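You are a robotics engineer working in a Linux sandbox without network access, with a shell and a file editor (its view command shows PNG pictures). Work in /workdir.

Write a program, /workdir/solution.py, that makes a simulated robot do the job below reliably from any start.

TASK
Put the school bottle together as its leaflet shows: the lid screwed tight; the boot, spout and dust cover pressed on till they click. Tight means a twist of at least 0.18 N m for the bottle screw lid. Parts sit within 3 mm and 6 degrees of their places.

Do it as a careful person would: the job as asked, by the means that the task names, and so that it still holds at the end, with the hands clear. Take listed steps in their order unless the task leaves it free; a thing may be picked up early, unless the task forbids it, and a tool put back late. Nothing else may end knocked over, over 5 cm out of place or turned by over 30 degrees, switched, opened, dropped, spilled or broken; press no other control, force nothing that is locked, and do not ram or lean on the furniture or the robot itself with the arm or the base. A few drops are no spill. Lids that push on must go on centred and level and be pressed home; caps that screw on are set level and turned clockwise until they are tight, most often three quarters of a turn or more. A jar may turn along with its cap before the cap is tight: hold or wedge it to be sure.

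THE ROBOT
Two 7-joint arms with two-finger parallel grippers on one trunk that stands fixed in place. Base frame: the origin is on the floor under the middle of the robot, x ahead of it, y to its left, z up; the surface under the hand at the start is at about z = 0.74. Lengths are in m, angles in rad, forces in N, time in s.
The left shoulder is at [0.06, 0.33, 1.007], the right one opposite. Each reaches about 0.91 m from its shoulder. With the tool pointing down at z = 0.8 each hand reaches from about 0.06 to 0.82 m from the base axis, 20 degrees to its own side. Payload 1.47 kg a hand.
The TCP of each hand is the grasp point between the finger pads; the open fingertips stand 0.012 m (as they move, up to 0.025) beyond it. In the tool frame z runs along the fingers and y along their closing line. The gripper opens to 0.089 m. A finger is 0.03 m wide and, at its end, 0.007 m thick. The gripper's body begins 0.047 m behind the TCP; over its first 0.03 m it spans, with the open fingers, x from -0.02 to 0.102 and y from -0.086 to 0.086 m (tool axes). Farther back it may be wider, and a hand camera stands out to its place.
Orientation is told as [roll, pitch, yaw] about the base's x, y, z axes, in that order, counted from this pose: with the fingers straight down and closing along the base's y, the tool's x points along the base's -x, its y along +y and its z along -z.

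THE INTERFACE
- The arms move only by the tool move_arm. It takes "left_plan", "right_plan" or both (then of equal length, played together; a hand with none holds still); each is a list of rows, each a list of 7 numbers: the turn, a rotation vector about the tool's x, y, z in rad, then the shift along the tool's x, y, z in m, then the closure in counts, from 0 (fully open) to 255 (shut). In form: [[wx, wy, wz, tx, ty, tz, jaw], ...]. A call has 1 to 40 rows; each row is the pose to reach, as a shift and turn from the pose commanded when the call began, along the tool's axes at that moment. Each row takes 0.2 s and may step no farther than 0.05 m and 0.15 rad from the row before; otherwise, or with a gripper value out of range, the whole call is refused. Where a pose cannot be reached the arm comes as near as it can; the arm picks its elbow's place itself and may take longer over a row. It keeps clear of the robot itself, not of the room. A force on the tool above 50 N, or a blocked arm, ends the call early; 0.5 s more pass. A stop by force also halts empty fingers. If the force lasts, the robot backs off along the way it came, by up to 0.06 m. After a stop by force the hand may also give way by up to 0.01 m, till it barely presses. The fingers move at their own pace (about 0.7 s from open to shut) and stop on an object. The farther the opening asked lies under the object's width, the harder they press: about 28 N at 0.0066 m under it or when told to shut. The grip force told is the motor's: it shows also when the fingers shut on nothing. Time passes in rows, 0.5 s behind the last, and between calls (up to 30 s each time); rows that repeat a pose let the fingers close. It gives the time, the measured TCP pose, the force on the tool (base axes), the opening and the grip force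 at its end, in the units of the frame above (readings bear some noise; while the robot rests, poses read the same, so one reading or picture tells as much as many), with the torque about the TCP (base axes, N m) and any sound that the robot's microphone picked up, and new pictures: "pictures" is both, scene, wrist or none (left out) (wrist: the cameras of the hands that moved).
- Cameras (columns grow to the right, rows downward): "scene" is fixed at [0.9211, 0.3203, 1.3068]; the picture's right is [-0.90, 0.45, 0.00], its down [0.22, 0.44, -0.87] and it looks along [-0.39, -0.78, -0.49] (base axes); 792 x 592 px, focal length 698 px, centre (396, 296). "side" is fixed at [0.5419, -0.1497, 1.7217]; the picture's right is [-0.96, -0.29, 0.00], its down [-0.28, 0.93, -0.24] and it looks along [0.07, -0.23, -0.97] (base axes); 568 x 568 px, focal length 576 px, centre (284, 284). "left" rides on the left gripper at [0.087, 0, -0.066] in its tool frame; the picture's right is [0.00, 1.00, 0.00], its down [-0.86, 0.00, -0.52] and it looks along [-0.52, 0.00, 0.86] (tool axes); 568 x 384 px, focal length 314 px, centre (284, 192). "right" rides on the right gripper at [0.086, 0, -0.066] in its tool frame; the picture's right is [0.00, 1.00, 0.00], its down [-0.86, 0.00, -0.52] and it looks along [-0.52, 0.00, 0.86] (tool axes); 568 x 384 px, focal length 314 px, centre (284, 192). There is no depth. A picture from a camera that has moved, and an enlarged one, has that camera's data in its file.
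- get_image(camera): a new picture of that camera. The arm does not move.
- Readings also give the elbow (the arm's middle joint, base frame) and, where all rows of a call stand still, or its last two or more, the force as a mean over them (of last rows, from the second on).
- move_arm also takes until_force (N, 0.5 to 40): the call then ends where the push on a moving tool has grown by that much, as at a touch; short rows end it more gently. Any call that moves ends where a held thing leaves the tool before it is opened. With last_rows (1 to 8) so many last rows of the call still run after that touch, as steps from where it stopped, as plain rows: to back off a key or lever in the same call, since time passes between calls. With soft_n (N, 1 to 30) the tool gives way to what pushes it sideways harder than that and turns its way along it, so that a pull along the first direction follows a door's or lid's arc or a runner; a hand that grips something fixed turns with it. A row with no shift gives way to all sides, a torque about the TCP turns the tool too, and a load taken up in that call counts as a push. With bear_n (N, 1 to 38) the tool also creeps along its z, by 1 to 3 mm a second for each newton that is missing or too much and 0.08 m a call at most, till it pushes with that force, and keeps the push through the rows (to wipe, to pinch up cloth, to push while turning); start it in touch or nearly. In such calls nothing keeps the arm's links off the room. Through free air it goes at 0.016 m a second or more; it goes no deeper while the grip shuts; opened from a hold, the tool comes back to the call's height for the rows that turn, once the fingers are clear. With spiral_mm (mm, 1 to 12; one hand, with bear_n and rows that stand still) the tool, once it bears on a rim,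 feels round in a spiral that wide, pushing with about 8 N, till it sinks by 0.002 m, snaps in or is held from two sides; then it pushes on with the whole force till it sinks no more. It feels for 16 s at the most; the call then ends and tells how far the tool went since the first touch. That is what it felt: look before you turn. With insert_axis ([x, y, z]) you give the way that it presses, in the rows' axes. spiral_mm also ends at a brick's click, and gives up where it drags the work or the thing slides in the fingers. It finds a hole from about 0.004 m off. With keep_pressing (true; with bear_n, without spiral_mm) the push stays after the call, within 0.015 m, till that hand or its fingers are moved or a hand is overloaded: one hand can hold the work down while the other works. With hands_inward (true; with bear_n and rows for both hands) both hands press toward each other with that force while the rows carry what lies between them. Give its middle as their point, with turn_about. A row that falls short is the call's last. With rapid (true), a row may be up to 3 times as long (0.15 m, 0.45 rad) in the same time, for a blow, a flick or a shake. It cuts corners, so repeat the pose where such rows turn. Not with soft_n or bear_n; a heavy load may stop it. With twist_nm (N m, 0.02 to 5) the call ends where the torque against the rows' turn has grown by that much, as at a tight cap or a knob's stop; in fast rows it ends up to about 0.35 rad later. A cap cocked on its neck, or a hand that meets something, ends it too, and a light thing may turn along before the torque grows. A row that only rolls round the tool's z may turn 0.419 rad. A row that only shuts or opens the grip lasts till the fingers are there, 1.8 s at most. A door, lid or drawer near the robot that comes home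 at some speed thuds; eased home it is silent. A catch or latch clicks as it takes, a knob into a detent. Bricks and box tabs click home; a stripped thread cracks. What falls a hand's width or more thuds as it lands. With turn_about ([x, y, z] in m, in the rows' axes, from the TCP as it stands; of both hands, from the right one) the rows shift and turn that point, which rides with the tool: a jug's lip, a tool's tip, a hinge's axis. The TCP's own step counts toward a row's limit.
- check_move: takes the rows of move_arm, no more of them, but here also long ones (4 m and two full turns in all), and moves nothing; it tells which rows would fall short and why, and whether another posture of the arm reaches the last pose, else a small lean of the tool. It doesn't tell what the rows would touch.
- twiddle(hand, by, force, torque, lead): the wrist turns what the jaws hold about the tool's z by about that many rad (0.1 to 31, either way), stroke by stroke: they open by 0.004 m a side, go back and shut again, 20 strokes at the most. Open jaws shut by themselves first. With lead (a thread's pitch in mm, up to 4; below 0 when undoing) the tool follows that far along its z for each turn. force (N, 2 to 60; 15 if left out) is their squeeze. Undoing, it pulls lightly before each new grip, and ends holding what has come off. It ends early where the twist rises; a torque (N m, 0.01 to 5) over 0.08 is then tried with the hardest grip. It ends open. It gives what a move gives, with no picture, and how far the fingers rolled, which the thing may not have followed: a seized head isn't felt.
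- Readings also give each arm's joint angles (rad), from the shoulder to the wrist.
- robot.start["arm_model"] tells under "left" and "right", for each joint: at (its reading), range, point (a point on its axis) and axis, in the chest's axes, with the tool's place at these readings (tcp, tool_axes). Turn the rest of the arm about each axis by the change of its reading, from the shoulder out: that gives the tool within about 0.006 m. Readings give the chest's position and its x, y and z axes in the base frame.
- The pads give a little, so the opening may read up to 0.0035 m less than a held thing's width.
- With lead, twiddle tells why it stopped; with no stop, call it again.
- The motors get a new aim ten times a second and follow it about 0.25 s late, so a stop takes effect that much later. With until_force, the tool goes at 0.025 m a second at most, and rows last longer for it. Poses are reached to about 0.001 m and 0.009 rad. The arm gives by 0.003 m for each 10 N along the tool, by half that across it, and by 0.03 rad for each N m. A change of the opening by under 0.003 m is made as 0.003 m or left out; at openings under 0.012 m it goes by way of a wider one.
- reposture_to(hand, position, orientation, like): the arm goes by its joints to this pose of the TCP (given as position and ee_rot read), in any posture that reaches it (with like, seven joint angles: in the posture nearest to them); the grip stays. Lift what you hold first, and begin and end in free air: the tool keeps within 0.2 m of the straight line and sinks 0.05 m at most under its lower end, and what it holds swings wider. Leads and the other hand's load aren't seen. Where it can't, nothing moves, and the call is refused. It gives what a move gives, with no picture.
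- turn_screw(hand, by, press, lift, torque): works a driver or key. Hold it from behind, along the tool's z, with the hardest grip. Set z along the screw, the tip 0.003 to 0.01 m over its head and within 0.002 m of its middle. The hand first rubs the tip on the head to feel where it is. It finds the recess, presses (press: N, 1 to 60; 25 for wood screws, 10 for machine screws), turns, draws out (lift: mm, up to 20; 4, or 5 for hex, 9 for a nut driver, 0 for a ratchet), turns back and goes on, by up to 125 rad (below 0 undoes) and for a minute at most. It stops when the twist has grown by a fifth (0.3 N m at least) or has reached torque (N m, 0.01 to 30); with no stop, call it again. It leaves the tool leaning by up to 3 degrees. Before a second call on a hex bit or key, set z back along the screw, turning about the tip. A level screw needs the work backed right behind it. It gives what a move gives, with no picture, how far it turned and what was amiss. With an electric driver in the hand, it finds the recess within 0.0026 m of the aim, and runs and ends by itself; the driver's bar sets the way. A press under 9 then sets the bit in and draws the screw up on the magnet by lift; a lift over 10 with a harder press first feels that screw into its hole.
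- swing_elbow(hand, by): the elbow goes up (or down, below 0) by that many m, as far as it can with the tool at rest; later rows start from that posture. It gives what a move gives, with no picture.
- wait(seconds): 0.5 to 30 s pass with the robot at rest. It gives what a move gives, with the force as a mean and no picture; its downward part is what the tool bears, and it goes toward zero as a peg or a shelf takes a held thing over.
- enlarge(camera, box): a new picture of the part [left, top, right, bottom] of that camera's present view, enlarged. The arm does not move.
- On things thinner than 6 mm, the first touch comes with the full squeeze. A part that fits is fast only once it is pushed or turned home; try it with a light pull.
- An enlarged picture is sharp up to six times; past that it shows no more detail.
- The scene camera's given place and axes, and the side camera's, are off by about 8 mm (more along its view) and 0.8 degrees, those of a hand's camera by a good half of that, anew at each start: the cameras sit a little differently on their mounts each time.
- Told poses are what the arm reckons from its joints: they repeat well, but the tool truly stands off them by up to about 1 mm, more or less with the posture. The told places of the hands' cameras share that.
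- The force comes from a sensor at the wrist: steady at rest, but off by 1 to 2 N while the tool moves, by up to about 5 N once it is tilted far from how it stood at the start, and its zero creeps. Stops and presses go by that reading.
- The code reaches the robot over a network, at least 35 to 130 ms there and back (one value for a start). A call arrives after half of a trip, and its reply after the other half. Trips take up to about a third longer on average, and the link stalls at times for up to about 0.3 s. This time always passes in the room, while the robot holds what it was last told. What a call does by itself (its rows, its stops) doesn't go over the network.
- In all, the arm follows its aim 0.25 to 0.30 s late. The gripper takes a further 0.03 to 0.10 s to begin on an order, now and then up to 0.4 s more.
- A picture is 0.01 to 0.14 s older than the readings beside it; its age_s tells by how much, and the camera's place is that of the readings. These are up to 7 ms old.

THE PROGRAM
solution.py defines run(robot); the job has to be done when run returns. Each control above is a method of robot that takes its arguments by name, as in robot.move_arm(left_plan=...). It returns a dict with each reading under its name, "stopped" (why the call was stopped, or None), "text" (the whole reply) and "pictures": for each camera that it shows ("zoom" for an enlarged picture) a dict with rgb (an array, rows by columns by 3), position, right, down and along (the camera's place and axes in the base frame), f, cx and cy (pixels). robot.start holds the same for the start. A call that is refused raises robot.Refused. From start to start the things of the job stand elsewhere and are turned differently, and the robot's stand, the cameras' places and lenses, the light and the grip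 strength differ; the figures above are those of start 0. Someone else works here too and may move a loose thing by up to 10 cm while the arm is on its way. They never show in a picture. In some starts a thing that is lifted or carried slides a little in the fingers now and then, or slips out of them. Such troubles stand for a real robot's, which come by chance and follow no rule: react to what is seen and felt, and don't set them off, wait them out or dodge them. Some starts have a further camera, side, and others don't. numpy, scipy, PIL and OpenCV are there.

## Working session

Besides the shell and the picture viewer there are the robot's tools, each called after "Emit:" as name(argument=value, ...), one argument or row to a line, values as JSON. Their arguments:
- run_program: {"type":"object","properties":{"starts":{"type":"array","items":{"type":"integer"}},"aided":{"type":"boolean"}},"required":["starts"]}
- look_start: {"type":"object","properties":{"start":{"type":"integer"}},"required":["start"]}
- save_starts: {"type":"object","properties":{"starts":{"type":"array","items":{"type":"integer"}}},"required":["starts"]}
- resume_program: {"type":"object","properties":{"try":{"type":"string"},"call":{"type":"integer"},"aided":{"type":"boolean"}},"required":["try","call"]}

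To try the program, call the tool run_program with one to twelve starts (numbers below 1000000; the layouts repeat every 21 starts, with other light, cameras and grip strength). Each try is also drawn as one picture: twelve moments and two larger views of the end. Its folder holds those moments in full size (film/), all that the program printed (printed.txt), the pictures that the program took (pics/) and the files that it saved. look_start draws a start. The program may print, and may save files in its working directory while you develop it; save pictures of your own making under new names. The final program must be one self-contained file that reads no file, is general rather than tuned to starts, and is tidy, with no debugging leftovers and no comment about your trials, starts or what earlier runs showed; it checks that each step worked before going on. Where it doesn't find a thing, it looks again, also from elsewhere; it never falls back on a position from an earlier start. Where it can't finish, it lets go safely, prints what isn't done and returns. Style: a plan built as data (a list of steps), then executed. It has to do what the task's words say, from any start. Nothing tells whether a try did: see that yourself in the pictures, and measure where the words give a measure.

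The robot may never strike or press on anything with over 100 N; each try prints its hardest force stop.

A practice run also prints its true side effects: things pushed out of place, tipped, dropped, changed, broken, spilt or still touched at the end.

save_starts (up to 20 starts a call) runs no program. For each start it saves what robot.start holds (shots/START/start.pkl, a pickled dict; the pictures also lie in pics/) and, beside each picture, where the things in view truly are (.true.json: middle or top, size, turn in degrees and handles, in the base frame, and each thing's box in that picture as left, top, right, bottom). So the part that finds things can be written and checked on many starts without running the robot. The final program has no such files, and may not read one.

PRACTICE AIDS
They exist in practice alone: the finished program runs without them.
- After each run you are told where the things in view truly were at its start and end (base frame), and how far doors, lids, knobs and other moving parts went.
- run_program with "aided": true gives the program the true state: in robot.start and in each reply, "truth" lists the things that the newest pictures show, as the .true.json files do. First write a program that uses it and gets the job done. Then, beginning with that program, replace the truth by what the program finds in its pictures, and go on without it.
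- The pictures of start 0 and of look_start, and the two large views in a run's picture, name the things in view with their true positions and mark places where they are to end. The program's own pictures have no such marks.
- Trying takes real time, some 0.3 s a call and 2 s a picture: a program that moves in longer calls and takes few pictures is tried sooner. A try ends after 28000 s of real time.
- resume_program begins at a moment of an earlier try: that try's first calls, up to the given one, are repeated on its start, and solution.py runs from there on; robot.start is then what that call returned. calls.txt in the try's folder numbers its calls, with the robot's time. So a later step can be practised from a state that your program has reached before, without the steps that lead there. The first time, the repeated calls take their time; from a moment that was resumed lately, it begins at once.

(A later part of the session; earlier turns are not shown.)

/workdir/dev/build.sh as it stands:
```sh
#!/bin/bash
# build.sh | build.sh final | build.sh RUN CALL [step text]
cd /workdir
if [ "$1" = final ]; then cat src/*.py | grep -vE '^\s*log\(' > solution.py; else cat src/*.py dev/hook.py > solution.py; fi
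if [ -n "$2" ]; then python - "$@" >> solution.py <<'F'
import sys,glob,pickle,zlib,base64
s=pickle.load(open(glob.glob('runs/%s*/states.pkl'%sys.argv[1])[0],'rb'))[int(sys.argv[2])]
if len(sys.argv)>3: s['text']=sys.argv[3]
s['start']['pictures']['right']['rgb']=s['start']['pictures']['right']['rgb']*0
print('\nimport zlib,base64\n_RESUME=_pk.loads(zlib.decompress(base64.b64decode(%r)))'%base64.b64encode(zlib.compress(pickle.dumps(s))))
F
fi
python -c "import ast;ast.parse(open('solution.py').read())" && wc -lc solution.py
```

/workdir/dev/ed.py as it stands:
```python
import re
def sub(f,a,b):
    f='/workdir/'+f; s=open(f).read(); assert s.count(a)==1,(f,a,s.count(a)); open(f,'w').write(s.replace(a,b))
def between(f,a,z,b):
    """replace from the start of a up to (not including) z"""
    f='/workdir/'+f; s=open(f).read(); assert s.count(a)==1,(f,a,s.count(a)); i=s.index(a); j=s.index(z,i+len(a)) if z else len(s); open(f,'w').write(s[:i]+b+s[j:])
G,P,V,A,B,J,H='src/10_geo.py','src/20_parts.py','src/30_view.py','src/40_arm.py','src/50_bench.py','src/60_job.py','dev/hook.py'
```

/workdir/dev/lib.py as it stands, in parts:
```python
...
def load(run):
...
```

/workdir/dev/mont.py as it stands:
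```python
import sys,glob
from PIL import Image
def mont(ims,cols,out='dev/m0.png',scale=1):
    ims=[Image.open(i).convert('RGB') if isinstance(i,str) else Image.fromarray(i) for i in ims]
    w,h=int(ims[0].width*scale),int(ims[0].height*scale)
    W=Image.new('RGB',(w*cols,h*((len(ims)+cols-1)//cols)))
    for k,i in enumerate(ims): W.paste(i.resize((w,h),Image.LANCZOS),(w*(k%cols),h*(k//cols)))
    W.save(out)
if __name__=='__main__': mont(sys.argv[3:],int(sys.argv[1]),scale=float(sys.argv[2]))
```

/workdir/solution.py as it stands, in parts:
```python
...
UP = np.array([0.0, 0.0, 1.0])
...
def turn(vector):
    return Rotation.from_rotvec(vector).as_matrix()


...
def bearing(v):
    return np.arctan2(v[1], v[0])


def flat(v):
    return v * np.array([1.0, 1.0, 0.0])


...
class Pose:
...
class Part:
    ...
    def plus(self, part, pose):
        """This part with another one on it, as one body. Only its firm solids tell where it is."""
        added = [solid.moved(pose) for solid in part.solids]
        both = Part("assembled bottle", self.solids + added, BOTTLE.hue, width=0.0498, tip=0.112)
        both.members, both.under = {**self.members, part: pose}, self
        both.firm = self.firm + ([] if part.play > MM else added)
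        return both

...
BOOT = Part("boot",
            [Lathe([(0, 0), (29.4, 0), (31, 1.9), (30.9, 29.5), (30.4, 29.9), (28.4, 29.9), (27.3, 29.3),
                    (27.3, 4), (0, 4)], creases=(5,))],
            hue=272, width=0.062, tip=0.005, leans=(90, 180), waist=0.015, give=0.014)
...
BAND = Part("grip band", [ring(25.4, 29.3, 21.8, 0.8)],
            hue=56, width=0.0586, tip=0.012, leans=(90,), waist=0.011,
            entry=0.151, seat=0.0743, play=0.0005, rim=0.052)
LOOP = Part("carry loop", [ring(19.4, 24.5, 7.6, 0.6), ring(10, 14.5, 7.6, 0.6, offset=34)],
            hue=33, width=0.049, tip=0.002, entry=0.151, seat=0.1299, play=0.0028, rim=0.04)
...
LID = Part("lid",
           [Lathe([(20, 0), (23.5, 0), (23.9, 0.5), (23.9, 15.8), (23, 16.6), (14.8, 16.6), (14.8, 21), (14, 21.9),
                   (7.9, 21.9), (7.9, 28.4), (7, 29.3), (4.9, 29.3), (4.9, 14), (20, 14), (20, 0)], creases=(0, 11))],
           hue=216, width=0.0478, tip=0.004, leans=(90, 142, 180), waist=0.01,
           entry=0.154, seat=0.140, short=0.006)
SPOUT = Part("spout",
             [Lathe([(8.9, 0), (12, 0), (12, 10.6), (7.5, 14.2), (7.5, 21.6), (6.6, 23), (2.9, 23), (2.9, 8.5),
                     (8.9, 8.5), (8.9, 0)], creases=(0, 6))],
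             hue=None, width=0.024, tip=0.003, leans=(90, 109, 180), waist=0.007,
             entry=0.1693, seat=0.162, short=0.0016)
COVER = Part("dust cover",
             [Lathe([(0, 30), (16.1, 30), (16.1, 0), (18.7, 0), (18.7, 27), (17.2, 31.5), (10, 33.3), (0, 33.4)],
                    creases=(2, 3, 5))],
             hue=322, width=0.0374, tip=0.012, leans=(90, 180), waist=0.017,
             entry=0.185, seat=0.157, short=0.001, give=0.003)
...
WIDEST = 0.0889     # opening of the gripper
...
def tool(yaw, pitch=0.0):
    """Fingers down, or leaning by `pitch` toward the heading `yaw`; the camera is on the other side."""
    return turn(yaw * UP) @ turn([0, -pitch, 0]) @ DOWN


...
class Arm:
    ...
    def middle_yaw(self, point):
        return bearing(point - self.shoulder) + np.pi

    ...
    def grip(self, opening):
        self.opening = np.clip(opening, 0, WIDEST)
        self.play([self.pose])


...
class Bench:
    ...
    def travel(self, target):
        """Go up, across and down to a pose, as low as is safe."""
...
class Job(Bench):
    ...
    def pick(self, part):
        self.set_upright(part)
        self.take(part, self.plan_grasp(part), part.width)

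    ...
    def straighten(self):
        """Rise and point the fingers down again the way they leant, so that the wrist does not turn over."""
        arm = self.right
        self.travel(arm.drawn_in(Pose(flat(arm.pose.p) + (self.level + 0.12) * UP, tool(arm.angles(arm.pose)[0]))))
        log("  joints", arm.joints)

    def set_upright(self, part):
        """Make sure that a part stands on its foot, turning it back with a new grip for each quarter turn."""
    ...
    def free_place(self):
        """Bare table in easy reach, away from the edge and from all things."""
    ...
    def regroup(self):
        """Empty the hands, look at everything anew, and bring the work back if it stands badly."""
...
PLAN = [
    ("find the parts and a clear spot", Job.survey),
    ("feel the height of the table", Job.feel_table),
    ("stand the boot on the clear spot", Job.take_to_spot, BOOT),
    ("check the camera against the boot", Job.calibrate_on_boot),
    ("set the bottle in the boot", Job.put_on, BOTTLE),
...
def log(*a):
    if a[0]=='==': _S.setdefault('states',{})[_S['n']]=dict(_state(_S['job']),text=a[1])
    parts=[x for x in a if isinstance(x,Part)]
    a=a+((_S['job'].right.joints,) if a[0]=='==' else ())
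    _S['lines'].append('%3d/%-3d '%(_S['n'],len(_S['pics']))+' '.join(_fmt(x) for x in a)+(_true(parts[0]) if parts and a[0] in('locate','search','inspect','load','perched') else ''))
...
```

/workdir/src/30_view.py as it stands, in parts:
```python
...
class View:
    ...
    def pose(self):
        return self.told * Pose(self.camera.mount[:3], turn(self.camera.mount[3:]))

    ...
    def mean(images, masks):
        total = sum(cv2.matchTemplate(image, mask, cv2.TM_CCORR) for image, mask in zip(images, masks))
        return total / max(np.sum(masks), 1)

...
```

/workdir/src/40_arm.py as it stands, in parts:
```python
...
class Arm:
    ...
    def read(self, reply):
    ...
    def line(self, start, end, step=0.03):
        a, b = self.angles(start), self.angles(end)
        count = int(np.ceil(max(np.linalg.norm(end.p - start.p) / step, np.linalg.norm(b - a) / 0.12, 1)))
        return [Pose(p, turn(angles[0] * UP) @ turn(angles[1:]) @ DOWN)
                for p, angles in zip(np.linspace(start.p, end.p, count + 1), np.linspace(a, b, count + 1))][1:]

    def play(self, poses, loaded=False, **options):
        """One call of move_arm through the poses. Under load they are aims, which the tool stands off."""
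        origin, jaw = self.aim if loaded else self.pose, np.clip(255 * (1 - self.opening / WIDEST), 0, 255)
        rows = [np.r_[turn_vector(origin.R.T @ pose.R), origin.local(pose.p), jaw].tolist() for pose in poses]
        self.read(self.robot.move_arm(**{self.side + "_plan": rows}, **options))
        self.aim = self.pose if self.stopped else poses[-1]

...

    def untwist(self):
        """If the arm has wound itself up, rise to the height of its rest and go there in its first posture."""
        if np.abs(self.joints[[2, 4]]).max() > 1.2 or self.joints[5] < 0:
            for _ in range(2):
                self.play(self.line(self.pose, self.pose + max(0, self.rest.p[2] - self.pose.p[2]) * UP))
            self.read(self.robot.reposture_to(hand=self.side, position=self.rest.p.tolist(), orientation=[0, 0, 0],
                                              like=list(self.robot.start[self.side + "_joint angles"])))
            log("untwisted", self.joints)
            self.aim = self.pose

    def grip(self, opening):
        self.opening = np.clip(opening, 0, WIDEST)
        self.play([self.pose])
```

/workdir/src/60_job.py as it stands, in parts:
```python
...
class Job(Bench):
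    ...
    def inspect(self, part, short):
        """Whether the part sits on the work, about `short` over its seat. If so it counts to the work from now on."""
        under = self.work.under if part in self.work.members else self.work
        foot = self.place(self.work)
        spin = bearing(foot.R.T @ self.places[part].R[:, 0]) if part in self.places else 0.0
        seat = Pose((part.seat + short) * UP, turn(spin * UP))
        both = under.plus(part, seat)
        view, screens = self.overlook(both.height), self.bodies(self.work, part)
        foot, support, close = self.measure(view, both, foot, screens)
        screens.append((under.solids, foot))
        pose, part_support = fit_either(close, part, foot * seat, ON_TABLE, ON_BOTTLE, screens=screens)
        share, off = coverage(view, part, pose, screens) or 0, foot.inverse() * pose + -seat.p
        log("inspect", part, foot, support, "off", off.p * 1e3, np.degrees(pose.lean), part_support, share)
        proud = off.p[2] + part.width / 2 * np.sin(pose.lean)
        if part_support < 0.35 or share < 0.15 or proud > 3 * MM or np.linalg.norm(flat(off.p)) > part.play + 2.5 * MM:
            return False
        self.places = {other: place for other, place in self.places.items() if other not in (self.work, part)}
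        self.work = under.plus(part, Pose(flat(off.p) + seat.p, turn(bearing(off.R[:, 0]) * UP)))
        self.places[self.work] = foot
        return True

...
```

```bash
cd /workdir/dev; cat > e.py <<'F'
from ed import *
sub(J,'''        self.work = under.plus(part, Pose(flat(off.p) + seat.p, turn(bearing(off.R[:, 0]) * UP)))
''','''        self.work = under.plus(part, Pose(flat(off.p) + (part.seat + max(0, short + off.p[2])) * UP,
                                          turn(bearing(off.R[:, 0]) * UP)))
''')
F
python e.py; cd ..; cat > dev/drop.py <<'F'


def _drop(job,part,pitch,height):
    arm=job.right
    job.pick(part)
    place=job.free_place()
    yaw=arm.middle_yaw(place)+_RNG.choice([-1,1])*_RNG.uniform(1.2,1.9)
    job.travel(Pose(place+height*UP,tool(yaw,-pitch)))
    arm.grip(WIDEST); job.held=None
    job.robot.wait(seconds=3)
    job.straighten()
    job.regroup()
    job.set_upright(part)
_RNG=np.random.default_rng(5)
ATTEMPTS=1
def _try(job,*a):
    try: _drop(job,*a)
    except (Retry,job.robot.Refused) as e:
        log('RETRY',str(e)); job.regroup()
        try: job.set_upright(a[0])
        except (Retry,job.robot.Refused) as e: log('RETRY',str(e)); job.regroup()
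_D=lambda *a:('drop %s'%a[0].name,_try,*a)
PLAN[2:]=[_D(SPOUT,1.3,.07),_D(BAND,1.45,.06),_D(BOOT,1.45,.065),_D(COVER,1.2,.09),_D(LID,1.2,.1),_D(SPOUT,.6,.15),_D(LOOP,.3,.2)]
F
dev/build.sh; cat dev/drop.py >> solution.py
```

```text
 1657 83989 solution.py
```

Emit:
run_program(
  starts=[7,8],
  aided=true,
)

```text
start 7: the program ran to its end; ended at 434 s after 175 calls; force stops 0; side effects: kid band is still touched; picture: runs/034_start7/film.png
truly, at the start (base frame, m): bottle boot middle [0.665, -0.422, 0.755], turned -137.0 degrees; grip band middle [0.683, -0.56, 0.751], turned -8.0 degrees; carry loop middle [0.461, -0.488, 0.744], turned -95.0 degrees; fruit basket insert middle [0.74, -0.461, 0.771], turned -46.0 degrees; school bottle middle [0.841, -0.266, 0.813], turned -165.0 degrees; bottle screw lid middle [0.563, -0.435, 0.755], turned -148.0 degrees; drinking spout middle [0.548, -0.264, 0.752], turned -99.0 degrees; dust cover middle [0.61, -0.3, 0.757], turned -116.0 degrees; green felt marker middle [0.302, -0.588, 0.748], turned -41.0 degrees; pink felt marker middle [0.338, -0.624, 0.748], turned -48.0 degrees; red felt marker middle [0.383, -0.668, 0.748], turned -43.0 degrees; blue felt marker middle [0.419, -0.705, 0.748], turned -49.0 degrees; yellow marker cap middle [0.238, -0.691, 0.759], turned -45.0 degrees; purple marker cap middle [0.194, -0.648, 0.759], turned -45.0 degrees; pink marker cap middle [0.198, -0.731, 0.759], turned -45.0 degrees; red marker cap middle [0.154, -0.687, 0.759], turned -45.0 degrees
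truly, at the end (base frame, m): bottle boot middle [0.665, -0.422, 0.755], turned -137.0 degrees; grip band middle [0.542, -0.332, 1.085], turned -8.0 degrees; carry loop middle [0.461, -0.488, 0.744], turned -95.0 degrees; fruit basket insert middle [0.74, -0.461, 0.771], turned -46.0 degrees; school bottle middle [0.841, -0.266, 0.813], turned -165.0 degrees; bottle screw lid middle [0.564, -0.436, 0.755], turned -148.0 degrees; drinking spout middle [0.556, -0.57, 0.752], turned 3.0 degrees; dust cover middle [0.61, -0.3, 0.757], turned -116.0 degrees; marker box middle [0.643, 0.388, 0.923], turned -51.0 degrees; two-dozen pencil box middle [0.656, 0.413, 0.949], turned -51.0 degrees; pencil pouch middle [0.683, 0.435, 0.937], turned -51.0 degrees; packed supply bin middle [0.673, 0.43, 0.906], turned -51.0 degrees; backpack middle [0.632, 0.379, 0.796], turned 135.0 degrees
drop grip band: it found no way there; nothing moved
let go: it found no way there; nothing moved
not done: drop grip band; drop boot; drop dust cover; drop lid; drop spout; drop carry loop

start 8: the program ran to its end; ended at 965 s after 434 calls; force stops 0; side effects: none; picture: runs/034_start8/film.png
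truly, at the start (base frame, m): bottle boot middle [0.626, -0.382, 0.755], turned -126.0 degrees; grip band middle [0.625, -0.564, 0.751], turned -64.0 degrees; carry loop middle [0.43, -0.38, 0.744], turned -137.0 degrees; fruit basket insert middle [0.777, -0.405, 0.771], turned -72.0 degrees; school bottle middle [0.764, -0.208, 0.813], turned -154.0 degrees; bottle screw lid middle [0.667, -0.461, 0.755], turned -125.0 degrees; drinking spout middle [0.781, -0.289, 0.752], turned -113.0 degrees; dust cover middle [0.71, -0.325, 0.757], turned -122.0 degrees; green felt marker middle [0.302, -0.588, 0.748], turned -41.0 degrees; pink felt marker middle [0.338, -0.624, 0.748], turned -48.0 degrees; red felt marker middle [0.383, -0.668, 0.748], turned -43.0 degrees; blue felt marker middle [0.419, -0.705, 0.748], turned -49.0 degrees; yellow marker cap middle [0.238, -0.691, 0.759], turned -45.0 degrees; purple marker cap middle [0.194, -0.648, 0.759], turned -45.0 degrees
truly, at the end (base frame, m): bottle boot middle [0.6, -0.541, 0.755], turned 57.0 degrees; grip band middle [0.52, -0.45, 0.751], turned -94.0 degrees; carry loop middle [0.626, -0.4, 0.744], turned -94.0 degrees; fruit basket insert middle [0.777, -0.405, 0.771], turned -72.0 degrees; school bottle middle [0.764, -0.208, 0.813], turned -154.0 degrees; bottle screw lid middle [0.573, -0.493, 0.755], turned 99.0 degrees; drinking spout middle [0.429, -0.487, 0.752], turned 146.0 degrees; dust cover middle [0.635, -0.263, 0.757], turned -88.0 degrees; marker box middle [0.643, 0.388, 0.923], turned -51.0 degrees; pencil pouch middle [0.683, 0.435, 0.937], turned -51.0 degrees; packed supply bin middle [0.673, 0.43, 0.906], turned -51.0 degrees; backpack middle [0.632, 0.379, 0.796], turned 135.0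 degrees
done
```

```bash
cd /workdir; for s in 7 8; do echo "## $s"; grep -E "==|RETRY|!|turn |lies|search (spout|grip|boot|dust|lid|carry).*tilt [1-9]|joints|untw|stand|closed" runs/034_start$s/log.txt | cut -c1-175; done
```

```text
## 7
  0/0   == find the parts and a clear spot [-1.18 -0.40 0.55 2.01 0.20 1.48 2.45]
 15/4   == feel the height of the table [-0.55 0.78 1.35 1.18 -0.77 1.70 -0.81]
 21/4   == drop spout [-0.26 0.69 0.64 1.64 -0.48 0.97 2.69]
 33/8   closed spout 0.0235 27.60 [-0.10 -0.10 0.10] [-0.73 0.61 0.88 2.12 -0.71 0.74 1.49]
 43/8     joints [-1.51 1.00 1.40 1.81 -1.03 1.30 -1.14]
 47/8   untwisted [-1.01 -0.64 0.60 2.14 0.35 1.55 2.63]
 60/12  search spout [552.1 -585.1 754.5] lean 109.0 0.53 T[545 -592 732] tilt 109
 76/18    lies 108/-122:0.50 108/-123:0.50 108/-123:0.50 90/-126:0.40 90/-124:0.40 90/-127:0.40 89/-21:0.18 109/118:0.19
 76/18  search spout [551.8 -584.1 754.5] lean 109.0 -122.97 0.50 T[545 -592 732] tilt 109
 76/18  turn spout 109.00 51.57 [4.1 0.0 0.3 0.0] 1.51 [4.7 -0.0 -0.7 0.0] 1.55 [8.0 0.0 20.9]
 89/22  closed spout 0.0240 28.40 [-0.20 -0.10 0.10] [-1.64 1.20 1.27 1.84 -1.00 1.02 -1.00]
 92/22    joints [-1.53 0.93 1.33 1.79 -0.97 1.25 -0.89]
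 95/22  stand [0.14 1.08 0.28] 0.0240 [-0.63 0.87 1.06 1.96 -1.35 1.55 -0.46]
 99/22    joints [-1.25 0.93 1.51 2.08 -1.00 1.23 -0.83]
102/22  untwisted [-1.00 -0.63 0.60 2.14 0.34 1.55 2.63]
117/28    lies 108/-100:0.72 108/-98:0.72 108/-99:0.72 90/-90:0.50 90/-101:0.49 90/-98:0.50 109/137:0.27 109/-58:0.25
117/28  search spout [547.6 -360.5 754.5] lean 109.0 -98.14 0.72 T[546 -370 732] tilt 109
117/28  turn spout 109.00 22.92 [1.43 0.00 -0.50 0.00] -1.62 [1.10 -0.00 1.00 0.00] -1.61 [-0.0 0.0 20.9]
130/32  closed spout 0.0240 28.20 [-0.30 0.10 0.20] [-0.98 0.58 0.74 2.13 0.20 0.65 1.25]
133/32    joints [-0.74 0.25 0.66 2.12 -0.20 0.83 1.77]
136/32  stand [0.69 0.64 -1.03] 0.0240 [-0.28 0.89 0.25 1.55 -1.08 1.48 2.52]
140/32    joints [-0.87 0.44 0.54 1.85 -0.28 0.92 1.84]
154/37    lies 0/86:0.99 108/154:0.37 108/152:0.36 108/37:0.32 108/34:0.31 109/145:0.38 108/-89:0.20 108/30:0.30
154/37  == drop grip band [-1.40 0.72 1.25 1.85 -0.76 1.15 -1.51]
165/41  closed grip band 0.0580 27.60 [-0.80 0.00 0.00] [-0.92 1.17 0.98 1.22 -0.96 1.22 -1.97]
169/41  RETRY the hand met something on its way
171/41  RETRY it found no way there; nothing moved
173/41  RETRY it found no way there; nothing moved
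## 8
  0/0   == find the parts and a clear spot [-1.19 -0.34 0.77 2.01 0.24 1.39 2.65]
 13/4   == feel the height of the table [-0.54 0.81 1.39 1.15 -0.81 1.73 -0.79]
 19/4   == drop spout [-0.87 0.56 0.99 2.03 -0.62 0.88 1.23]
 33/8   closed spout 0.0236 27.90 [0.40 -0.10 -0.30] [-0.26 1.17 0.58 0.94 -0.46 1.06 2.34]
 43/8     joints [-0.42 0.03 0.04 2.34 -0.01 0.77 -1.75]
 74/18    lies 0/-149:0.99 108/33:0.32 108/150:0.30 109/27:0.31 108/-86:0.31 108/154:0.30 109/38:0.31 109/145:0.30
 74/18  == drop grip band [-0.89 0.06 0.31 2.24 -0.02 0.84 2.01]
 88/22  closed grip band 0.0588 28.00 [0.20 0.10 -0.20] [-0.67 0.74 0.34 1.60 -0.30 0.84 2.18]
 94/22  RETRY the hand met something on its way
 97/22  untwisted [-0.93 -0.60 0.56 2.14 0.30 1.54 2.67]
100/22  stand [0.51 -0.19 -0.09] 0.0588 [-0.87 0.42 0.60 2.21 -0.41 0.61 2.96]
115/26  == drop boot [-0.52 0.75 1.29 1.17 -0.72 1.68 -0.83]
129/30  closed boot 0.0480 11.00 [0.2 0.0 3.1] [-0.98 1.05 1.14 1.75 -1.08 1.10 -0.97]
138/30    joints [-1.31 0.75 1.08 1.74 -0.73 1.12 -0.79]
171/40    lies 179/103:0.82 0/107:0.65 90/-35:0.18 90/-138:0.20 90/-137:0.20 90/-43:0.20 90/6:0.21 90/178:0.22
171/40  turn boot 180.00 74.48 [0.90 0.00 1.10 0.00] -1.75 [4.6 0.0 -0.7 0.0] 1.54 [-8.0 0.0 16.4]
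185/44  closed boot 0.0480 11.40 [1.00 0.70 1.30] [-0.47 1.12 0.54 1.27 -1.27 1.84 2.57]
189/44    joints [-1.37 0.73 1.09 1.78 -0.72 1.10 2.20]
193/44  stand [-0.01 -0.09 1.50] 0.0473 [-0.53 1.12 1.10 1.59 -1.51 1.76 -0.60]
197/44    joints [-0.98 1.18 1.51 1.71 -1.19 1.46 -0.81]
200/44  untwisted [-0.94 -0.61 0.56 2.15 0.31 1.53 2.67]
215/50    lies 89/-100:0.77 89/-100:0.77 89/80:0.59 89/80:0.59 89/130:0.17 89/130:0.17 90/30:0.19 179/-90:0.14
215/50  search boot [620.3 -364.9 770.6] lean 90.0 -100.35 0.77 T[619 -380 734] tilt 90
215/50  turn boot 90.00 0.0000 [4.5 -0.0 1.1 0.0] 1.50 [4.3 -0.0 -0.5 0.0] 1.56 [-0.0 0.0 12.4]
229/54  closed boot 0.0473 10.90 [2.70 -0.70 2.00] [-1.39 1.61 1.31 1.66 -0.46 1.04 -1.61]
232/54    joints [-1.04 0.82 1.20 1.76 -0.83 1.17 -0.98]
235/54  stand [-0.24 0.46 2.12] 0.0473 [-0.84 0.91 0.85 1.63 -1.18 1.30 -0.75]
239/54    joints [-1.17 0.83 1.13 1.66 -0.81 1.18 -1.04]
254/60    lies 0/-49:0.83 179/106:0.54 90/-140:0.24 90/112:0.18 90/-29:0.23 89/-60:0.18 89/18:0.14 89/31:0.21
254/60  == drop dust cover [-0.91 0.41 0.52 1.82 -0.24 0.98 2.18]
265/64  closed dust cover 0.0348 23.40 [0.70 0.30 0.00] [-0.40 0.93 0.60 1.36 -0.56 1.01 1.89]
272/64    joints [-0.55 0.56 0.62 1.71 -0.38 0.99 1.71]
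301/74    lies 0/-154:0.95 179/-117:0.36 89/105:0.18 90/66:0.24 89/-85:0.24 89/-174:0.20 89/34:0.22 89/-143:0.25
301/74  == drop lid [-0.36 0.41 0.45 1.80 -0.22 0.98 2.17]
313/78  closed lid 0.0475 27.70 [0.40 -0.10 -0.20] [-0.44 0.78 0.29 1.54 -0.28 0.86 2.17]
321/78     ! right hand out of reach, approached as far as the arm can: row 10 (row 10: the arm is stretched; short by 0.0 m and 0.105 rad) [-0.11 1.24 -0.38 0.43 -2.67 -1.48 
322/78     ! right hand out of reach, approached as far as the arm can: row 1 (row 1: the arm is stretched; short by 0.001 m and 0.087 rad) [-0.10 1.23 -0.40 0.44 -2.67 -1.48 
322/78    joints [-0.10 1.23 -0.40 0.44 -2.67 -1.48 1.75]
324/78     ! right hand out of reach, approached as far as the arm can: row 2 (row 2: joint 6 at its end (1 is at the shoulder); short by 0.026 m and 0.017 rad) [0.04 1.27 -1.
325/78     ! right hand out of reach, approached as far as the arm can: row 1 (row 1: joint 6 at its end (1 is at the shoulder); short by 0.018 m and 0.0 rad) [0.01 1.27 -1.20
326/78  untwisted [-0.94 -0.61 0.56 2.15 0.31 1.53 2.66]
355/88    lies 0/14:0.91 142/30:0.22 90/132:0.25 89/-94:0.27 142/36:0.22 90/-171:0.23 89/-102:0.22 89/62:0.23
355/88  == drop spout [-1.06 0.34 0.72 1.97 -0.28 0.93 2.21]
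365/92  RETRY the spout is not where it was
395/102   lies 0/-103:0.98 108/36:0.32 108/-84:0.32 108/-81:0.32 109/148:0.30 108/42:0.32 108/158:0.30 109/149:0.31
395/102 == drop carry loop [-2.38 0.51 1.91 2.45 -0.59 0.96 2.43]
409/106 closed carry loop 0.0480 27.50 [0.90 -0.10 -0.10] [-1.28 0.33 1.09 2.55 -0.61 0.51 2.41]
414/106    ! heard: thud [-2.28 -0.52 2.11 1.77 0.18 0.99 1.16]
417/106   joints [-2.56 -0.62 2.30 1.73 0.53 1.03 0.89]
421/106 untwisted [-0.94 -0.61 0.56 2.15 0.30 1.53 2.67]
```

```bash
cd /workdir/dev; cat > e.py <<'F'
from ed import *
between(A,'    def untwist(self):','    def grip(self','''    def untwist(self):
        """If the arm has wound itself up, rise to the height of its rest and go there in its first posture."""
        for _ in range(3):
            if np.abs(self.joints[[2, 4]]).max() < 1.2 and self.joints[5] > 0:
                return
            for _ in range(2):
                self.play(self.line(self.pose, self.pose + max(0, self.rest.p[2] - self.pose.p[2]) * UP))
            try:
                self.read(self.robot.reposture_to(hand=self.side, position=self.rest.p.tolist(), orientation=[0, 0, 0],
                                                  like=list(self.robot.start[self.side + "_joint angles"])))
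                self.aim = self.pose
            except self.robot.Refused:
                self.play(self.line(self.pose, self.rest)[:14])
            log("untwisted", self.joints)

''')
F
python e.py; cd ..; dev/build.sh; ls runs | grep -E "start0$"; ls shots | wc -l; python - <<'F'
import sys; sys.path.insert(0,'dev')
from mont import mont
import cv2
ims=[cv2.imread('shots/0/pics/'+f)[...,::-1] for f in sorted(__import__('os').listdir('shots/0/pics')) if f.endswith('png')]
print([i.shape for i in ims]); mont(ims,2)
F
```

```text
 1662 84176 solution.py
012_start0
013_start0
60
[(384, 568, 3), (384, 568, 3), (592, 792, 3), (568, 568, 3)]
```

Emit:
run_program(
  starts=[0],
  aided=true,
)

```text
start 0: the program ran to its end; ended at 666 s after 153 calls; force stops 0; side effects: none; picture: runs/035_start0/film.png
truly, at the start (base frame, m): bottle boot middle [0.628, -0.436, 0.755], turned -120.0 degrees; grip band middle [0.656, -0.562, 0.751], turned -36.0 degrees; carry loop middle [0.463, -0.378, 0.744], turned -85.0 degrees; fruit basket insert middle [0.731, -0.411, 0.771], turned -61.0 degrees; school bottle middle [0.835, -0.219, 0.813], turned -171.0 degrees; bottle screw lid middle [0.542, -0.491, 0.755], turned -123.0 degrees; drinking spout middle [0.631, -0.238, 0.752], turned -135.0 degrees; dust cover middle [0.677, -0.321, 0.757], turned -164.0 degrees; green felt marker middle [0.302, -0.588, 0.748], turned -41.0 degrees; pink felt marker middle [0.338, -0.624, 0.748], turned -48.0 degrees; red felt marker middle [0.383, -0.668, 0.748], turned -43.0 degrees; purple marker cap middle [0.194, -0.648, 0.759], turned -45.0 degrees; yellow marker cap middle [0.238, -0.691, 0.759], turned -45.0 degrees; blue felt marker middle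 [0.419, -0.705, 0.748], turned -49.0 degrees; red marker cap middle [0.154, -0.687, 0.759], turned -45.0 degrees; pink marker cap middle [0.198, -0.731, 0.759], turned -45.0 degrees
truly, at the end (base frame, m): bottle boot middle [0.628, -0.436, 0.755], turned -120.0 degrees; grip band middle [0.656, -0.562, 0.751], turned -36.0 degrees; carry loop middle [0.463, -0.378, 0.744], turned -85.0 degrees; fruit basket insert middle [0.731, -0.411, 0.771], turned -61.0 degrees; school bottle middle [0.835, -0.219, 0.813], turned -171.0 degrees; bottle screw lid middle [0.542, -0.491, 0.755], turned -123.0 degrees; drinking spout middle [0.631, -0.238, 0.752], turned -135.0 degrees; dust cover middle [0.677, -0.321, 0.757], turned -164.0 degrees; green felt marker middle [0.302, -0.588, 0.748], turned -41.0 degrees; packed supply bin middle [0.673, 0.43, 0.906], turned -51.0 degrees; pink felt marker middle [0.338, -0.624, 0.748], turned -48.0 degrees; red felt marker middle [0.383, -0.668, 0.748], turned -43.0 degrees; backpack middle [0.632, 0.379, 0.796], turned 135.0 degrees
stand the boot on the clear spot: the boot has not been found
stand the boot on the clear spot: the boot has not been found
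stand the boot on the clear spot: the boot has not been found
stand the boot on the clear spot: the boot has not been found
stand the boot on the clear spot: the boot has not been found
not done: stand the boot on the clear spot; check the camera against the boot; set the bottle in the boot; press the bottle into the boot; slide the grip band down the bottle; lay the carry loop round the neck; hang the fruit basket in the mouth; set the lid on the neck; hold the bottle and screw the lid tight; let go of the bottle; set the spout on the lid; press the spout home; set the dust cover over the spout; press the dust cover home; take the hands clear
```

```bash
cd /workdir; head -24 runs/035_start0/log.txt | cut -c1-150; cat > dev/t1.py <<'F'
from lib import *
V=load('035_start0'); print(V[1].camera.cast)
sc=cv2.resize(cv2.imread('shots/0/pics/000_scene.png')[...,::-1],(514,384)); le=cv2.imread('shots/0/pics/000_left.png')[...,::-1]
mont([V[k].rgb for k in (1,2,3,4)]+[le,sc],3)
F
python dev/t1.py
```

```text
  0/0   == find the parts and a clear spot [-1.05 -0.65 0.44 2.37 0.26 1.38 2.40]
 15/4   mount [-0.5 -2.8 -5.7 -3.4 1.8 -2.4] 1
 15/4   search boot None 0.0000 T[628 -436 740] tilt 0
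 15/4   search bottle [838.5 -215.6 740.0] 0.48 T[835 -219 740] tilt 0
 15/4   search grip band [660.1 -563.9 740.0] 0.44 T[656 -562 740] tilt 0
 15/4   search carry loop [26.1 299.4 740.0] 0.27 T[462 -366 740] tilt 0
 15/4   search fruit basket None 0.0000 T[731 -411 740] tilt 0
 15/4   search lid [682.1 344.4 767.4] lean 142.0 0.39 T[542 -491 740] tilt 0
 15/4   search dust cover [623.6 -438.3 758.7] lean 90.0 0.25 T[677 -321 740] tilt 0
 15/4   search spout [462.0 163.2 740.0] 0.41 T[631 -238 740] tilt 0
 23/6   search boot None 0.0000 T[628 -436 740] tilt 0
 23/6   search bottle [839.5 -216.7 740.0] 0.44 T[835 -219 740] tilt 0
 23/6   search grip band [660.0 -563.9 740.0] 0.45 T[656 -562 740] tilt 0
 23/6   search carry loop [26.1 299.4 740.0] 0.27 T[462 -366 740] tilt 0
 23/6   search fruit basket None 0.0000 T[731 -411 740] tilt 0
 23/6   search lid [558.7 308.9 767.4] lean 142.0 0.45 T[542 -491 740] tilt 0
 23/6   search dust cover [623.4 -438.2 758.7] lean 90.0 0.25 T[677 -321 740] tilt 0
 23/6   search spout [492.8 227.1 740.0] 0.45 T[631 -238 740] tilt 0
 30/8   search boot None 0.0000 T[628 -436 740] tilt 0
 30/8   search bottle [839.5 -216.7 740.0] 0.44 T[835 -219 740] tilt 0
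 30/8   search grip band [659.7 -563.4 740.0] 0.44 T[656 -562 740] tilt 0
 30/8   search carry loop [26.1 299.4 740.0] 0.27 T[462 -366 740] tilt 0
 30/8   search fruit basket None 0.0000 T[731 -411 740] tilt 0
 30/8   search lid [558.7 308.9 767.4] lean 142.0 0.45 T[542 -491 740] tilt 0
0j
```

View /workdir/dev/m0.png

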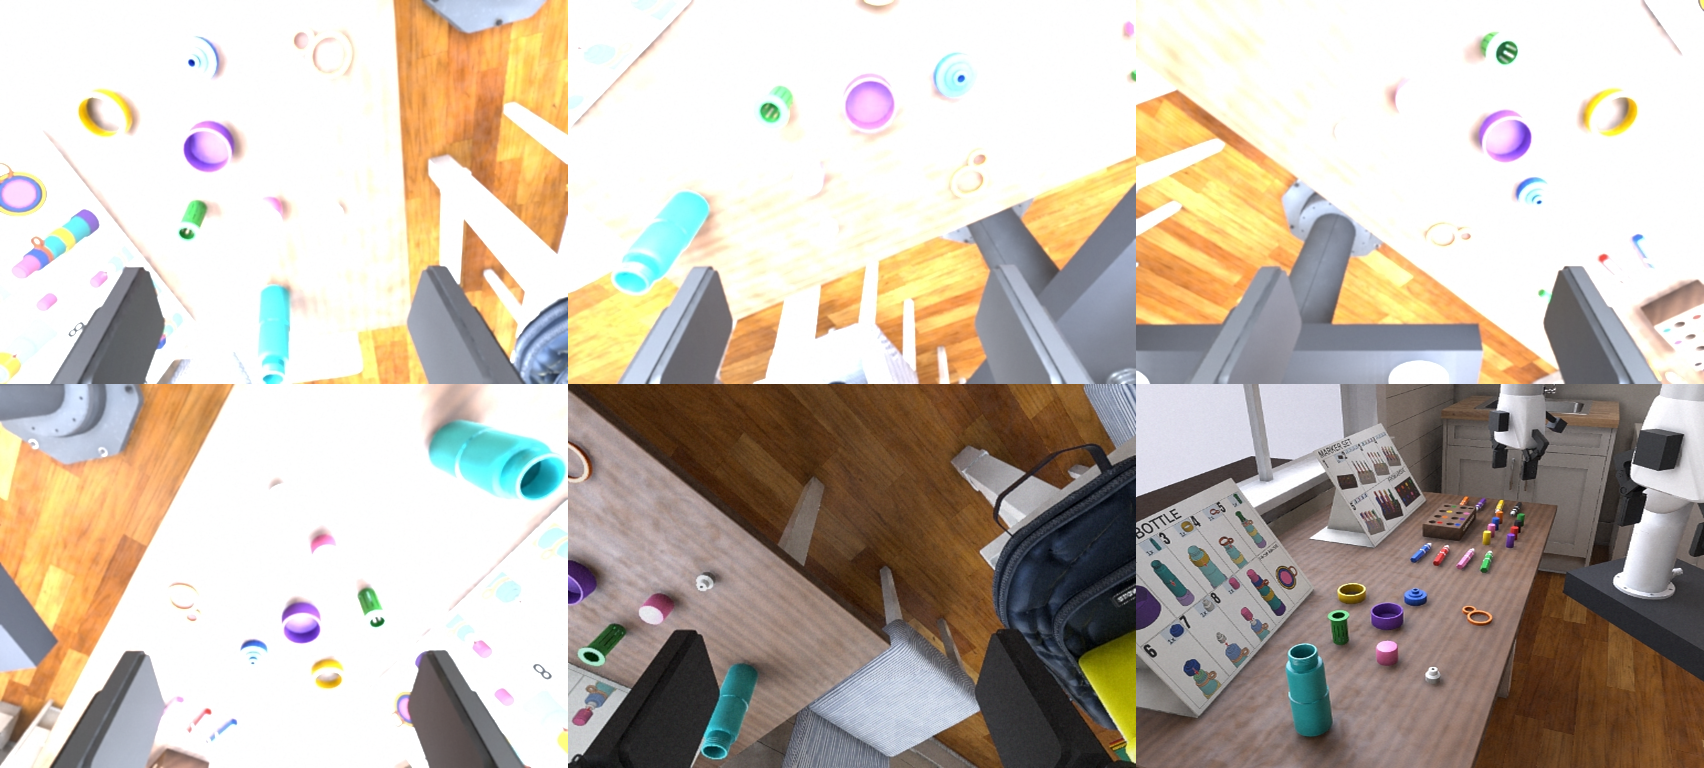

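```bash
cd /workdir; cat > dev/t2.py <<'F'
import pickle,glob,numpy as np,cv2,sys
sys.path.insert(0,'dev')
rows=[]
for d in sorted(glob.glob('shots/*'),key=lambda s:int(s.split('/')[1])):
    s=pickle.load(open(d+'/start.pkl','rb')); r=[int(d.split('/')[1])]
    for c in ('right','left'):
        im=np.asarray(s['pictures'][c]['rgb']).astype(float)
        f=np.median(np.r_[im[330:375,95:135].reshape(-1,3),im[330:375,440:480].reshape(-1,3)])
        r+=[f,im.mean(),(im.min(2)>250).mean()*100]
    rows.append(r)
R=np.array(rows)
np.set_printoptions(precision=0,suppress=True,linewidth=200)
print(R[np.argsort(-R[:,1])][:14]); print(np.percentile(R[:,1:],[0,10,50,90,100],axis=0))
from mont import mont
mont([cv2.resize(cv2.imread('shots/%d/pics/000_right.png'%k)[...,::-1],None,fx=.6,fy=.6) for k in R[np.argsort(-R[:,1])][:10,0]],5)
F
python dev/t2.py
```

```text
[[  0. 123. 222.  61.  45.  93.   0.]
 [ 12.  61. 134.   0.  40.  93.   0.]
 [ 30.  61. 155.   1.  41.  87.   0.]
 [ 34.  61. 144.   1.  31.  81.   0.]
 [ 25.  60. 140.   1.  46. 106.   0.]
 [ 32.  58. 123.   0.  46. 105.   0.]
 [  9.  58. 141.   1.  54. 102.   0.]
 [ 18.  58. 139.   1.  54. 123.   2.]
 [ 22.  57. 140.   1.  39. 101.   0.]
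 [ 26.  57. 142.   1.  35.  90.   0.]
 [ 51.  57. 139.   1.  37.  90.   0.]
 [ 19.  52. 153.   1.  42. 101.   0.]
 [  5.  52. 152.   1.  39.  91.   0.]
 [ 56.  51. 139.   1.  41.  99.   1.]]
[[ 32. 110.   0.  28.  81.   0.]
 [ 39. 117.   0.  36.  91.   0.]
 [ 45. 131.   1.  42. 101.   0.]
 [ 58. 152.   1.  51. 113.   1.]
 [123. 222.  61.  56. 123.   3.]]
```

View /workdir/dev/m0.png

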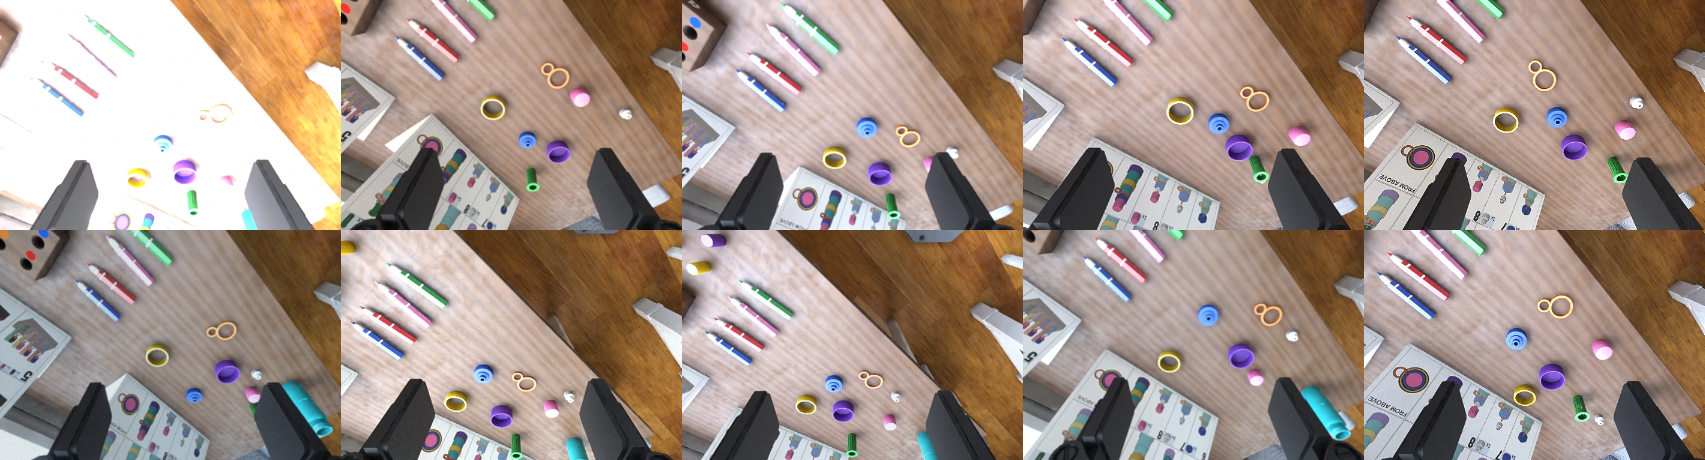

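Emit:
save_starts(
  starts=[105,106,107,108,109,110,111,112,113,114,115,116,117,118,119,120,121,122,123,124],
)

```text
shots/105: start.pkl, pics/000_scene.true.json, pics/000_right.true.json, pics/000_left.true.json, pics/000_side.true.json
shots/106: start.pkl, pics/000_scene.true.json, pics/000_right.true.json, pics/000_left.true.json, pics/000_side.true.json
shots/107: start.pkl, pics/000_scene.true.json, pics/000_right.true.json, pics/000_left.true.json, pics/000_side.true.json
shots/108: start.pkl, pics/000_scene.true.json, pics/000_right.true.json, pics/000_left.true.json, pics/000_side.true.json
shots/109: start.pkl, pics/000_scene.true.json, pics/000_right.true.json, pics/000_left.true.json, pics/000_side.true.json
shots/110: start.pkl, pics/000_scene.true.json, pics/000_right.true.json, pics/000_left.true.json, pics/000_side.true.json
shots/111: start.pkl, pics/000_scene.true.json, pics/000_right.true.json, pics/000_left.true.json, pics/000_side.true.json
shots/112: start.pkl, pics/000_scene.true.json, pics/000_right.true.json, pics/000_left.true.json, pics/000_side.true.json
shots/113: start.pkl, pics/000_scene.true.json, pics/000_right.true.json, pics/000_left.true.json, pics/000_side.true.json
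shots/114: start.pkl, pics/000_scene.true.json, pics/000_right.true.json, pics/000_left.true.json, pics/000_side.true.json
shots/115: start.pkl, pics/000_scene.true.json, pics/000_right.true.json, pics/000_left.true.json, pics/000_side.true.json
shots/116: start.pkl, pics/000_scene.true.json, pics/000_right.true.json, pics/000_left.true.json, pics/000_side.true.json
shots/117: start.pkl, pics/000_scene.true.json, pics/000_right.true.json, pics/000_left.true.json, pics/000_side.true.json
shots/118: start.pkl, pics/000_scene.true.json, pics/000_right.true.json, pics/000_left.true.json, pics/000_side.true.json
shots/119: start.pkl, pics/000_scene.true.json, pics/000_right.true.json, pics/000_left.true.json, pics/000_side.true.json
shots/120: start.pkl, pics/000_scene.true.json, pics/000_right.true.json, pics/000_left.true.json, pics/000_side.true.json
shots/121: start.pkl, pics/000_scene.true.json, pics/000_right.true.json, pics/000_left.true.json, pics/000_side.true.json
shots/122: start.pkl, pics/000_scene.true.json, pics/000_right.true.json, pics/000_left.true.json, pics/000_side.true.json
shots/123: start.pkl, pics/000_scene.true.json, pics/000_right.true.json, pics/000_left.true.json, pics/000_side.true.json
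shots/124: start.pkl, pics/000_scene.true.json, pics/000_right.true.json, pics/000_left.true.json, pics/000_side.true.json
```

Emit:
save_starts(
  starts=[126,127,128,129,130,131,132,133,134,135,136,137,138,139,140,141,142,143,144,145],
)

```text
shots/126: start.pkl, pics/000_scene.true.json, pics/000_right.true.json, pics/000_left.true.json, pics/000_side.true.json
shots/127: start.pkl, pics/000_scene.true.json, pics/000_right.true.json, pics/000_left.true.json, pics/000_side.true.json
shots/128: start.pkl, pics/000_scene.true.json, pics/000_right.true.json, pics/000_left.true.json, pics/000_side.true.json
shots/129: start.pkl, pics/000_scene.true.json, pics/000_right.true.json, pics/000_left.true.json, pics/000_side.true.json
shots/130: start.pkl, pics/000_scene.true.json, pics/000_right.true.json, pics/000_left.true.json, pics/000_side.true.json
shots/131: start.pkl, pics/000_scene.true.json, pics/000_right.true.json, pics/000_left.true.json, pics/000_side.true.json
shots/132: start.pkl, pics/000_scene.true.json, pics/000_right.true.json, pics/000_left.true.json, pics/000_side.true.json
shots/133: start.pkl, pics/000_scene.true.json, pics/000_right.true.json, pics/000_left.true.json, pics/000_side.true.json
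shots/134: start.pkl, pics/000_scene.true.json, pics/000_right.true.json, pics/000_left.true.json, pics/000_side.true.json
shots/135: start.pkl, pics/000_scene.true.json, pics/000_right.true.json, pics/000_left.true.json, pics/000_side.true.json
shots/136: start.pkl, pics/000_scene.true.json, pics/000_right.true.json, pics/000_left.true.json, pics/000_side.true.json
shots/137: start.pkl, pics/000_scene.true.json, pics/000_right.true.json, pics/000_left.true.json, pics/000_side.true.json
shots/138: start.pkl, pics/000_scene.true.json, pics/000_right.true.json, pics/000_left.true.json, pics/000_side.true.json
shots/139: start.pkl, pics/000_scene.true.json, pics/000_right.true.json, pics/000_left.true.json, pics/000_side.true.json
shots/140: start.pkl, pics/000_scene.true.json, pics/000_right.true.json, pics/000_left.true.json, pics/000_side.true.json
shots/141: start.pkl, pics/000_scene.true.json, pics/000_right.true.json, pics/000_left.true.json, pics/000_side.true.json
shots/142: start.pkl, pics/000_scene.true.json, pics/000_right.true.json, pics/000_left.true.json, pics/000_side.true.json
shots/143: start.pkl, pics/000_scene.true.json, pics/000_right.true.json, pics/000_left.true.json, pics/000_side.true.json
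shots/144: start.pkl, pics/000_scene.true.json, pics/000_right.true.json, pics/000_left.true.json, pics/000_side.true.json
shots/145: start.pkl, pics/000_scene.true.json, pics/000_right.true.json, pics/000_left.true.json, pics/000_side.true.json
```

Emit:
save_starts(
  starts=[147,148,149,150,151,152,153,154,155,156,157,158,159,160,161,162,163,164,165,166],
)

```text
shots/147: start.pkl, pics/000_scene.true.json, pics/000_right.true.json, pics/000_left.true.json, pics/000_side.true.json
shots/148: start.pkl, pics/000_scene.true.json, pics/000_right.true.json, pics/000_left.true.json, pics/000_side.true.json
shots/149: start.pkl, pics/000_scene.true.json, pics/000_right.true.json, pics/000_left.true.json, pics/000_side.true.json
shots/150: start.pkl, pics/000_scene.true.json, pics/000_right.true.json, pics/000_left.true.json, pics/000_side.true.json
shots/151: start.pkl, pics/000_scene.true.json, pics/000_right.true.json, pics/000_left.true.json, pics/000_side.true.json
shots/152: start.pkl, pics/000_scene.true.json, pics/000_right.true.json, pics/000_left.true.json, pics/000_side.true.json
shots/153: start.pkl, pics/000_scene.true.json, pics/000_right.true.json, pics/000_left.true.json, pics/000_side.true.json
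shots/154: start.pkl, pics/000_scene.true.json, pics/000_right.true.json, pics/000_left.true.json, pics/000_side.true.json
shots/155: start.pkl, pics/000_scene.true.json, pics/000_right.true.json, pics/000_left.true.json, pics/000_side.true.json
shots/156: start.pkl, pics/000_scene.true.json, pics/000_right.true.json, pics/000_left.true.json, pics/000_side.true.json
shots/157: start.pkl, pics/000_scene.true.json, pics/000_right.true.json, pics/000_left.true.json, pics/000_side.true.json
shots/158: start.pkl, pics/000_scene.true.json, pics/000_right.true.json, pics/000_left.true.json, pics/000_side.true.json
shots/159: start.pkl, pics/000_scene.true.json, pics/000_right.true.json, pics/000_left.true.json, pics/000_side.true.json
shots/160: start.pkl, pics/000_scene.true.json, pics/000_right.true.json, pics/000_left.true.json, pics/000_side.true.json
shots/161: start.pkl, pics/000_scene.true.json, pics/000_right.true.json, pics/000_left.true.json, pics/000_side.true.json
shots/162: start.pkl, pics/000_scene.true.json, pics/000_right.true.json, pics/000_left.true.json, pics/000_side.true.json
shots/163: start.pkl, pics/000_scene.true.json, pics/000_right.true.json, pics/000_left.true.json, pics/000_side.true.json
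shots/164: start.pkl, pics/000_scene.true.json, pics/000_right.true.json, pics/000_left.true.json, pics/000_side.true.json
shots/165: start.pkl, pics/000_scene.true.json, pics/000_right.true.json, pics/000_left.true.json, pics/000_side.true.json
shots/166: start.pkl, pics/000_scene.true.json, pics/000_right.true.json, pics/000_left.true.json, pics/000_side.true.json
```

Emit:
save_starts(
  starts=[168,169,170,171,172,173,174,175,176,177,178,179,180,181,182,183,184,185,186,187],
)

```text
shots/168: start.pkl, pics/000_scene.true.json, pics/000_right.true.json, pics/000_left.true.json, pics/000_side.true.json
shots/169: start.pkl, pics/000_scene.true.json, pics/000_right.true.json, pics/000_left.true.json, pics/000_side.true.json
shots/170: start.pkl, pics/000_scene.true.json, pics/000_right.true.json, pics/000_left.true.json, pics/000_side.true.json
shots/171: start.pkl, pics/000_scene.true.json, pics/000_right.true.json, pics/000_left.true.json, pics/000_side.true.json
shots/172: start.pkl, pics/000_scene.true.json, pics/000_right.true.json, pics/000_left.true.json, pics/000_side.true.json
shots/173: start.pkl, pics/000_scene.true.json, pics/000_right.true.json, pics/000_left.true.json, pics/000_side.true.json
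shots/174: start.pkl, pics/000_scene.true.json, pics/000_right.true.json, pics/000_left.true.json, pics/000_side.true.json
shots/175: start.pkl, pics/000_scene.true.json, pics/000_right.true.json, pics/000_left.true.json, pics/000_side.true.json
shots/176: start.pkl, pics/000_scene.true.json, pics/000_right.true.json, pics/000_left.true.json, pics/000_side.true.json
shots/177: start.pkl, pics/000_scene.true.json, pics/000_right.true.json, pics/000_left.true.json, pics/000_side.true.json
shots/178: start.pkl, pics/000_scene.true.json, pics/000_right.true.json, pics/000_left.true.json, pics/000_side.true.json
shots/179: start.pkl, pics/000_scene.true.json, pics/000_right.true.json, pics/000_left.true.json, pics/000_side.true.json
shots/180: start.pkl, pics/000_scene.true.json, pics/000_right.true.json, pics/000_left.true.json, pics/000_side.true.json
shots/181: start.pkl, pics/000_scene.true.json, pics/000_right.true.json, pics/000_left.true.json, pics/000_side.true.json
shots/182: start.pkl, pics/000_scene.true.json, pics/000_right.true.json, pics/000_left.true.json, pics/000_side.true.json
shots/183: start.pkl, pics/000_scene.true.json, pics/000_right.true.json, pics/000_left.true.json, pics/000_side.true.json
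shots/184: start.pkl, pics/000_scene.true.json, pics/000_right.true.json, pics/000_left.true.json, pics/000_side.true.json
shots/185: start.pkl, pics/000_scene.true.json, pics/000_right.true.json, pics/000_left.true.json, pics/000_side.true.json
shots/186: start.pkl, pics/000_scene.true.json, pics/000_right.true.json, pics/000_left.true.json, pics/000_side.true.json
shots/187: start.pkl, pics/000_scene.true.json, pics/000_right.true.json, pics/000_left.true.json, pics/000_side.true.json
```

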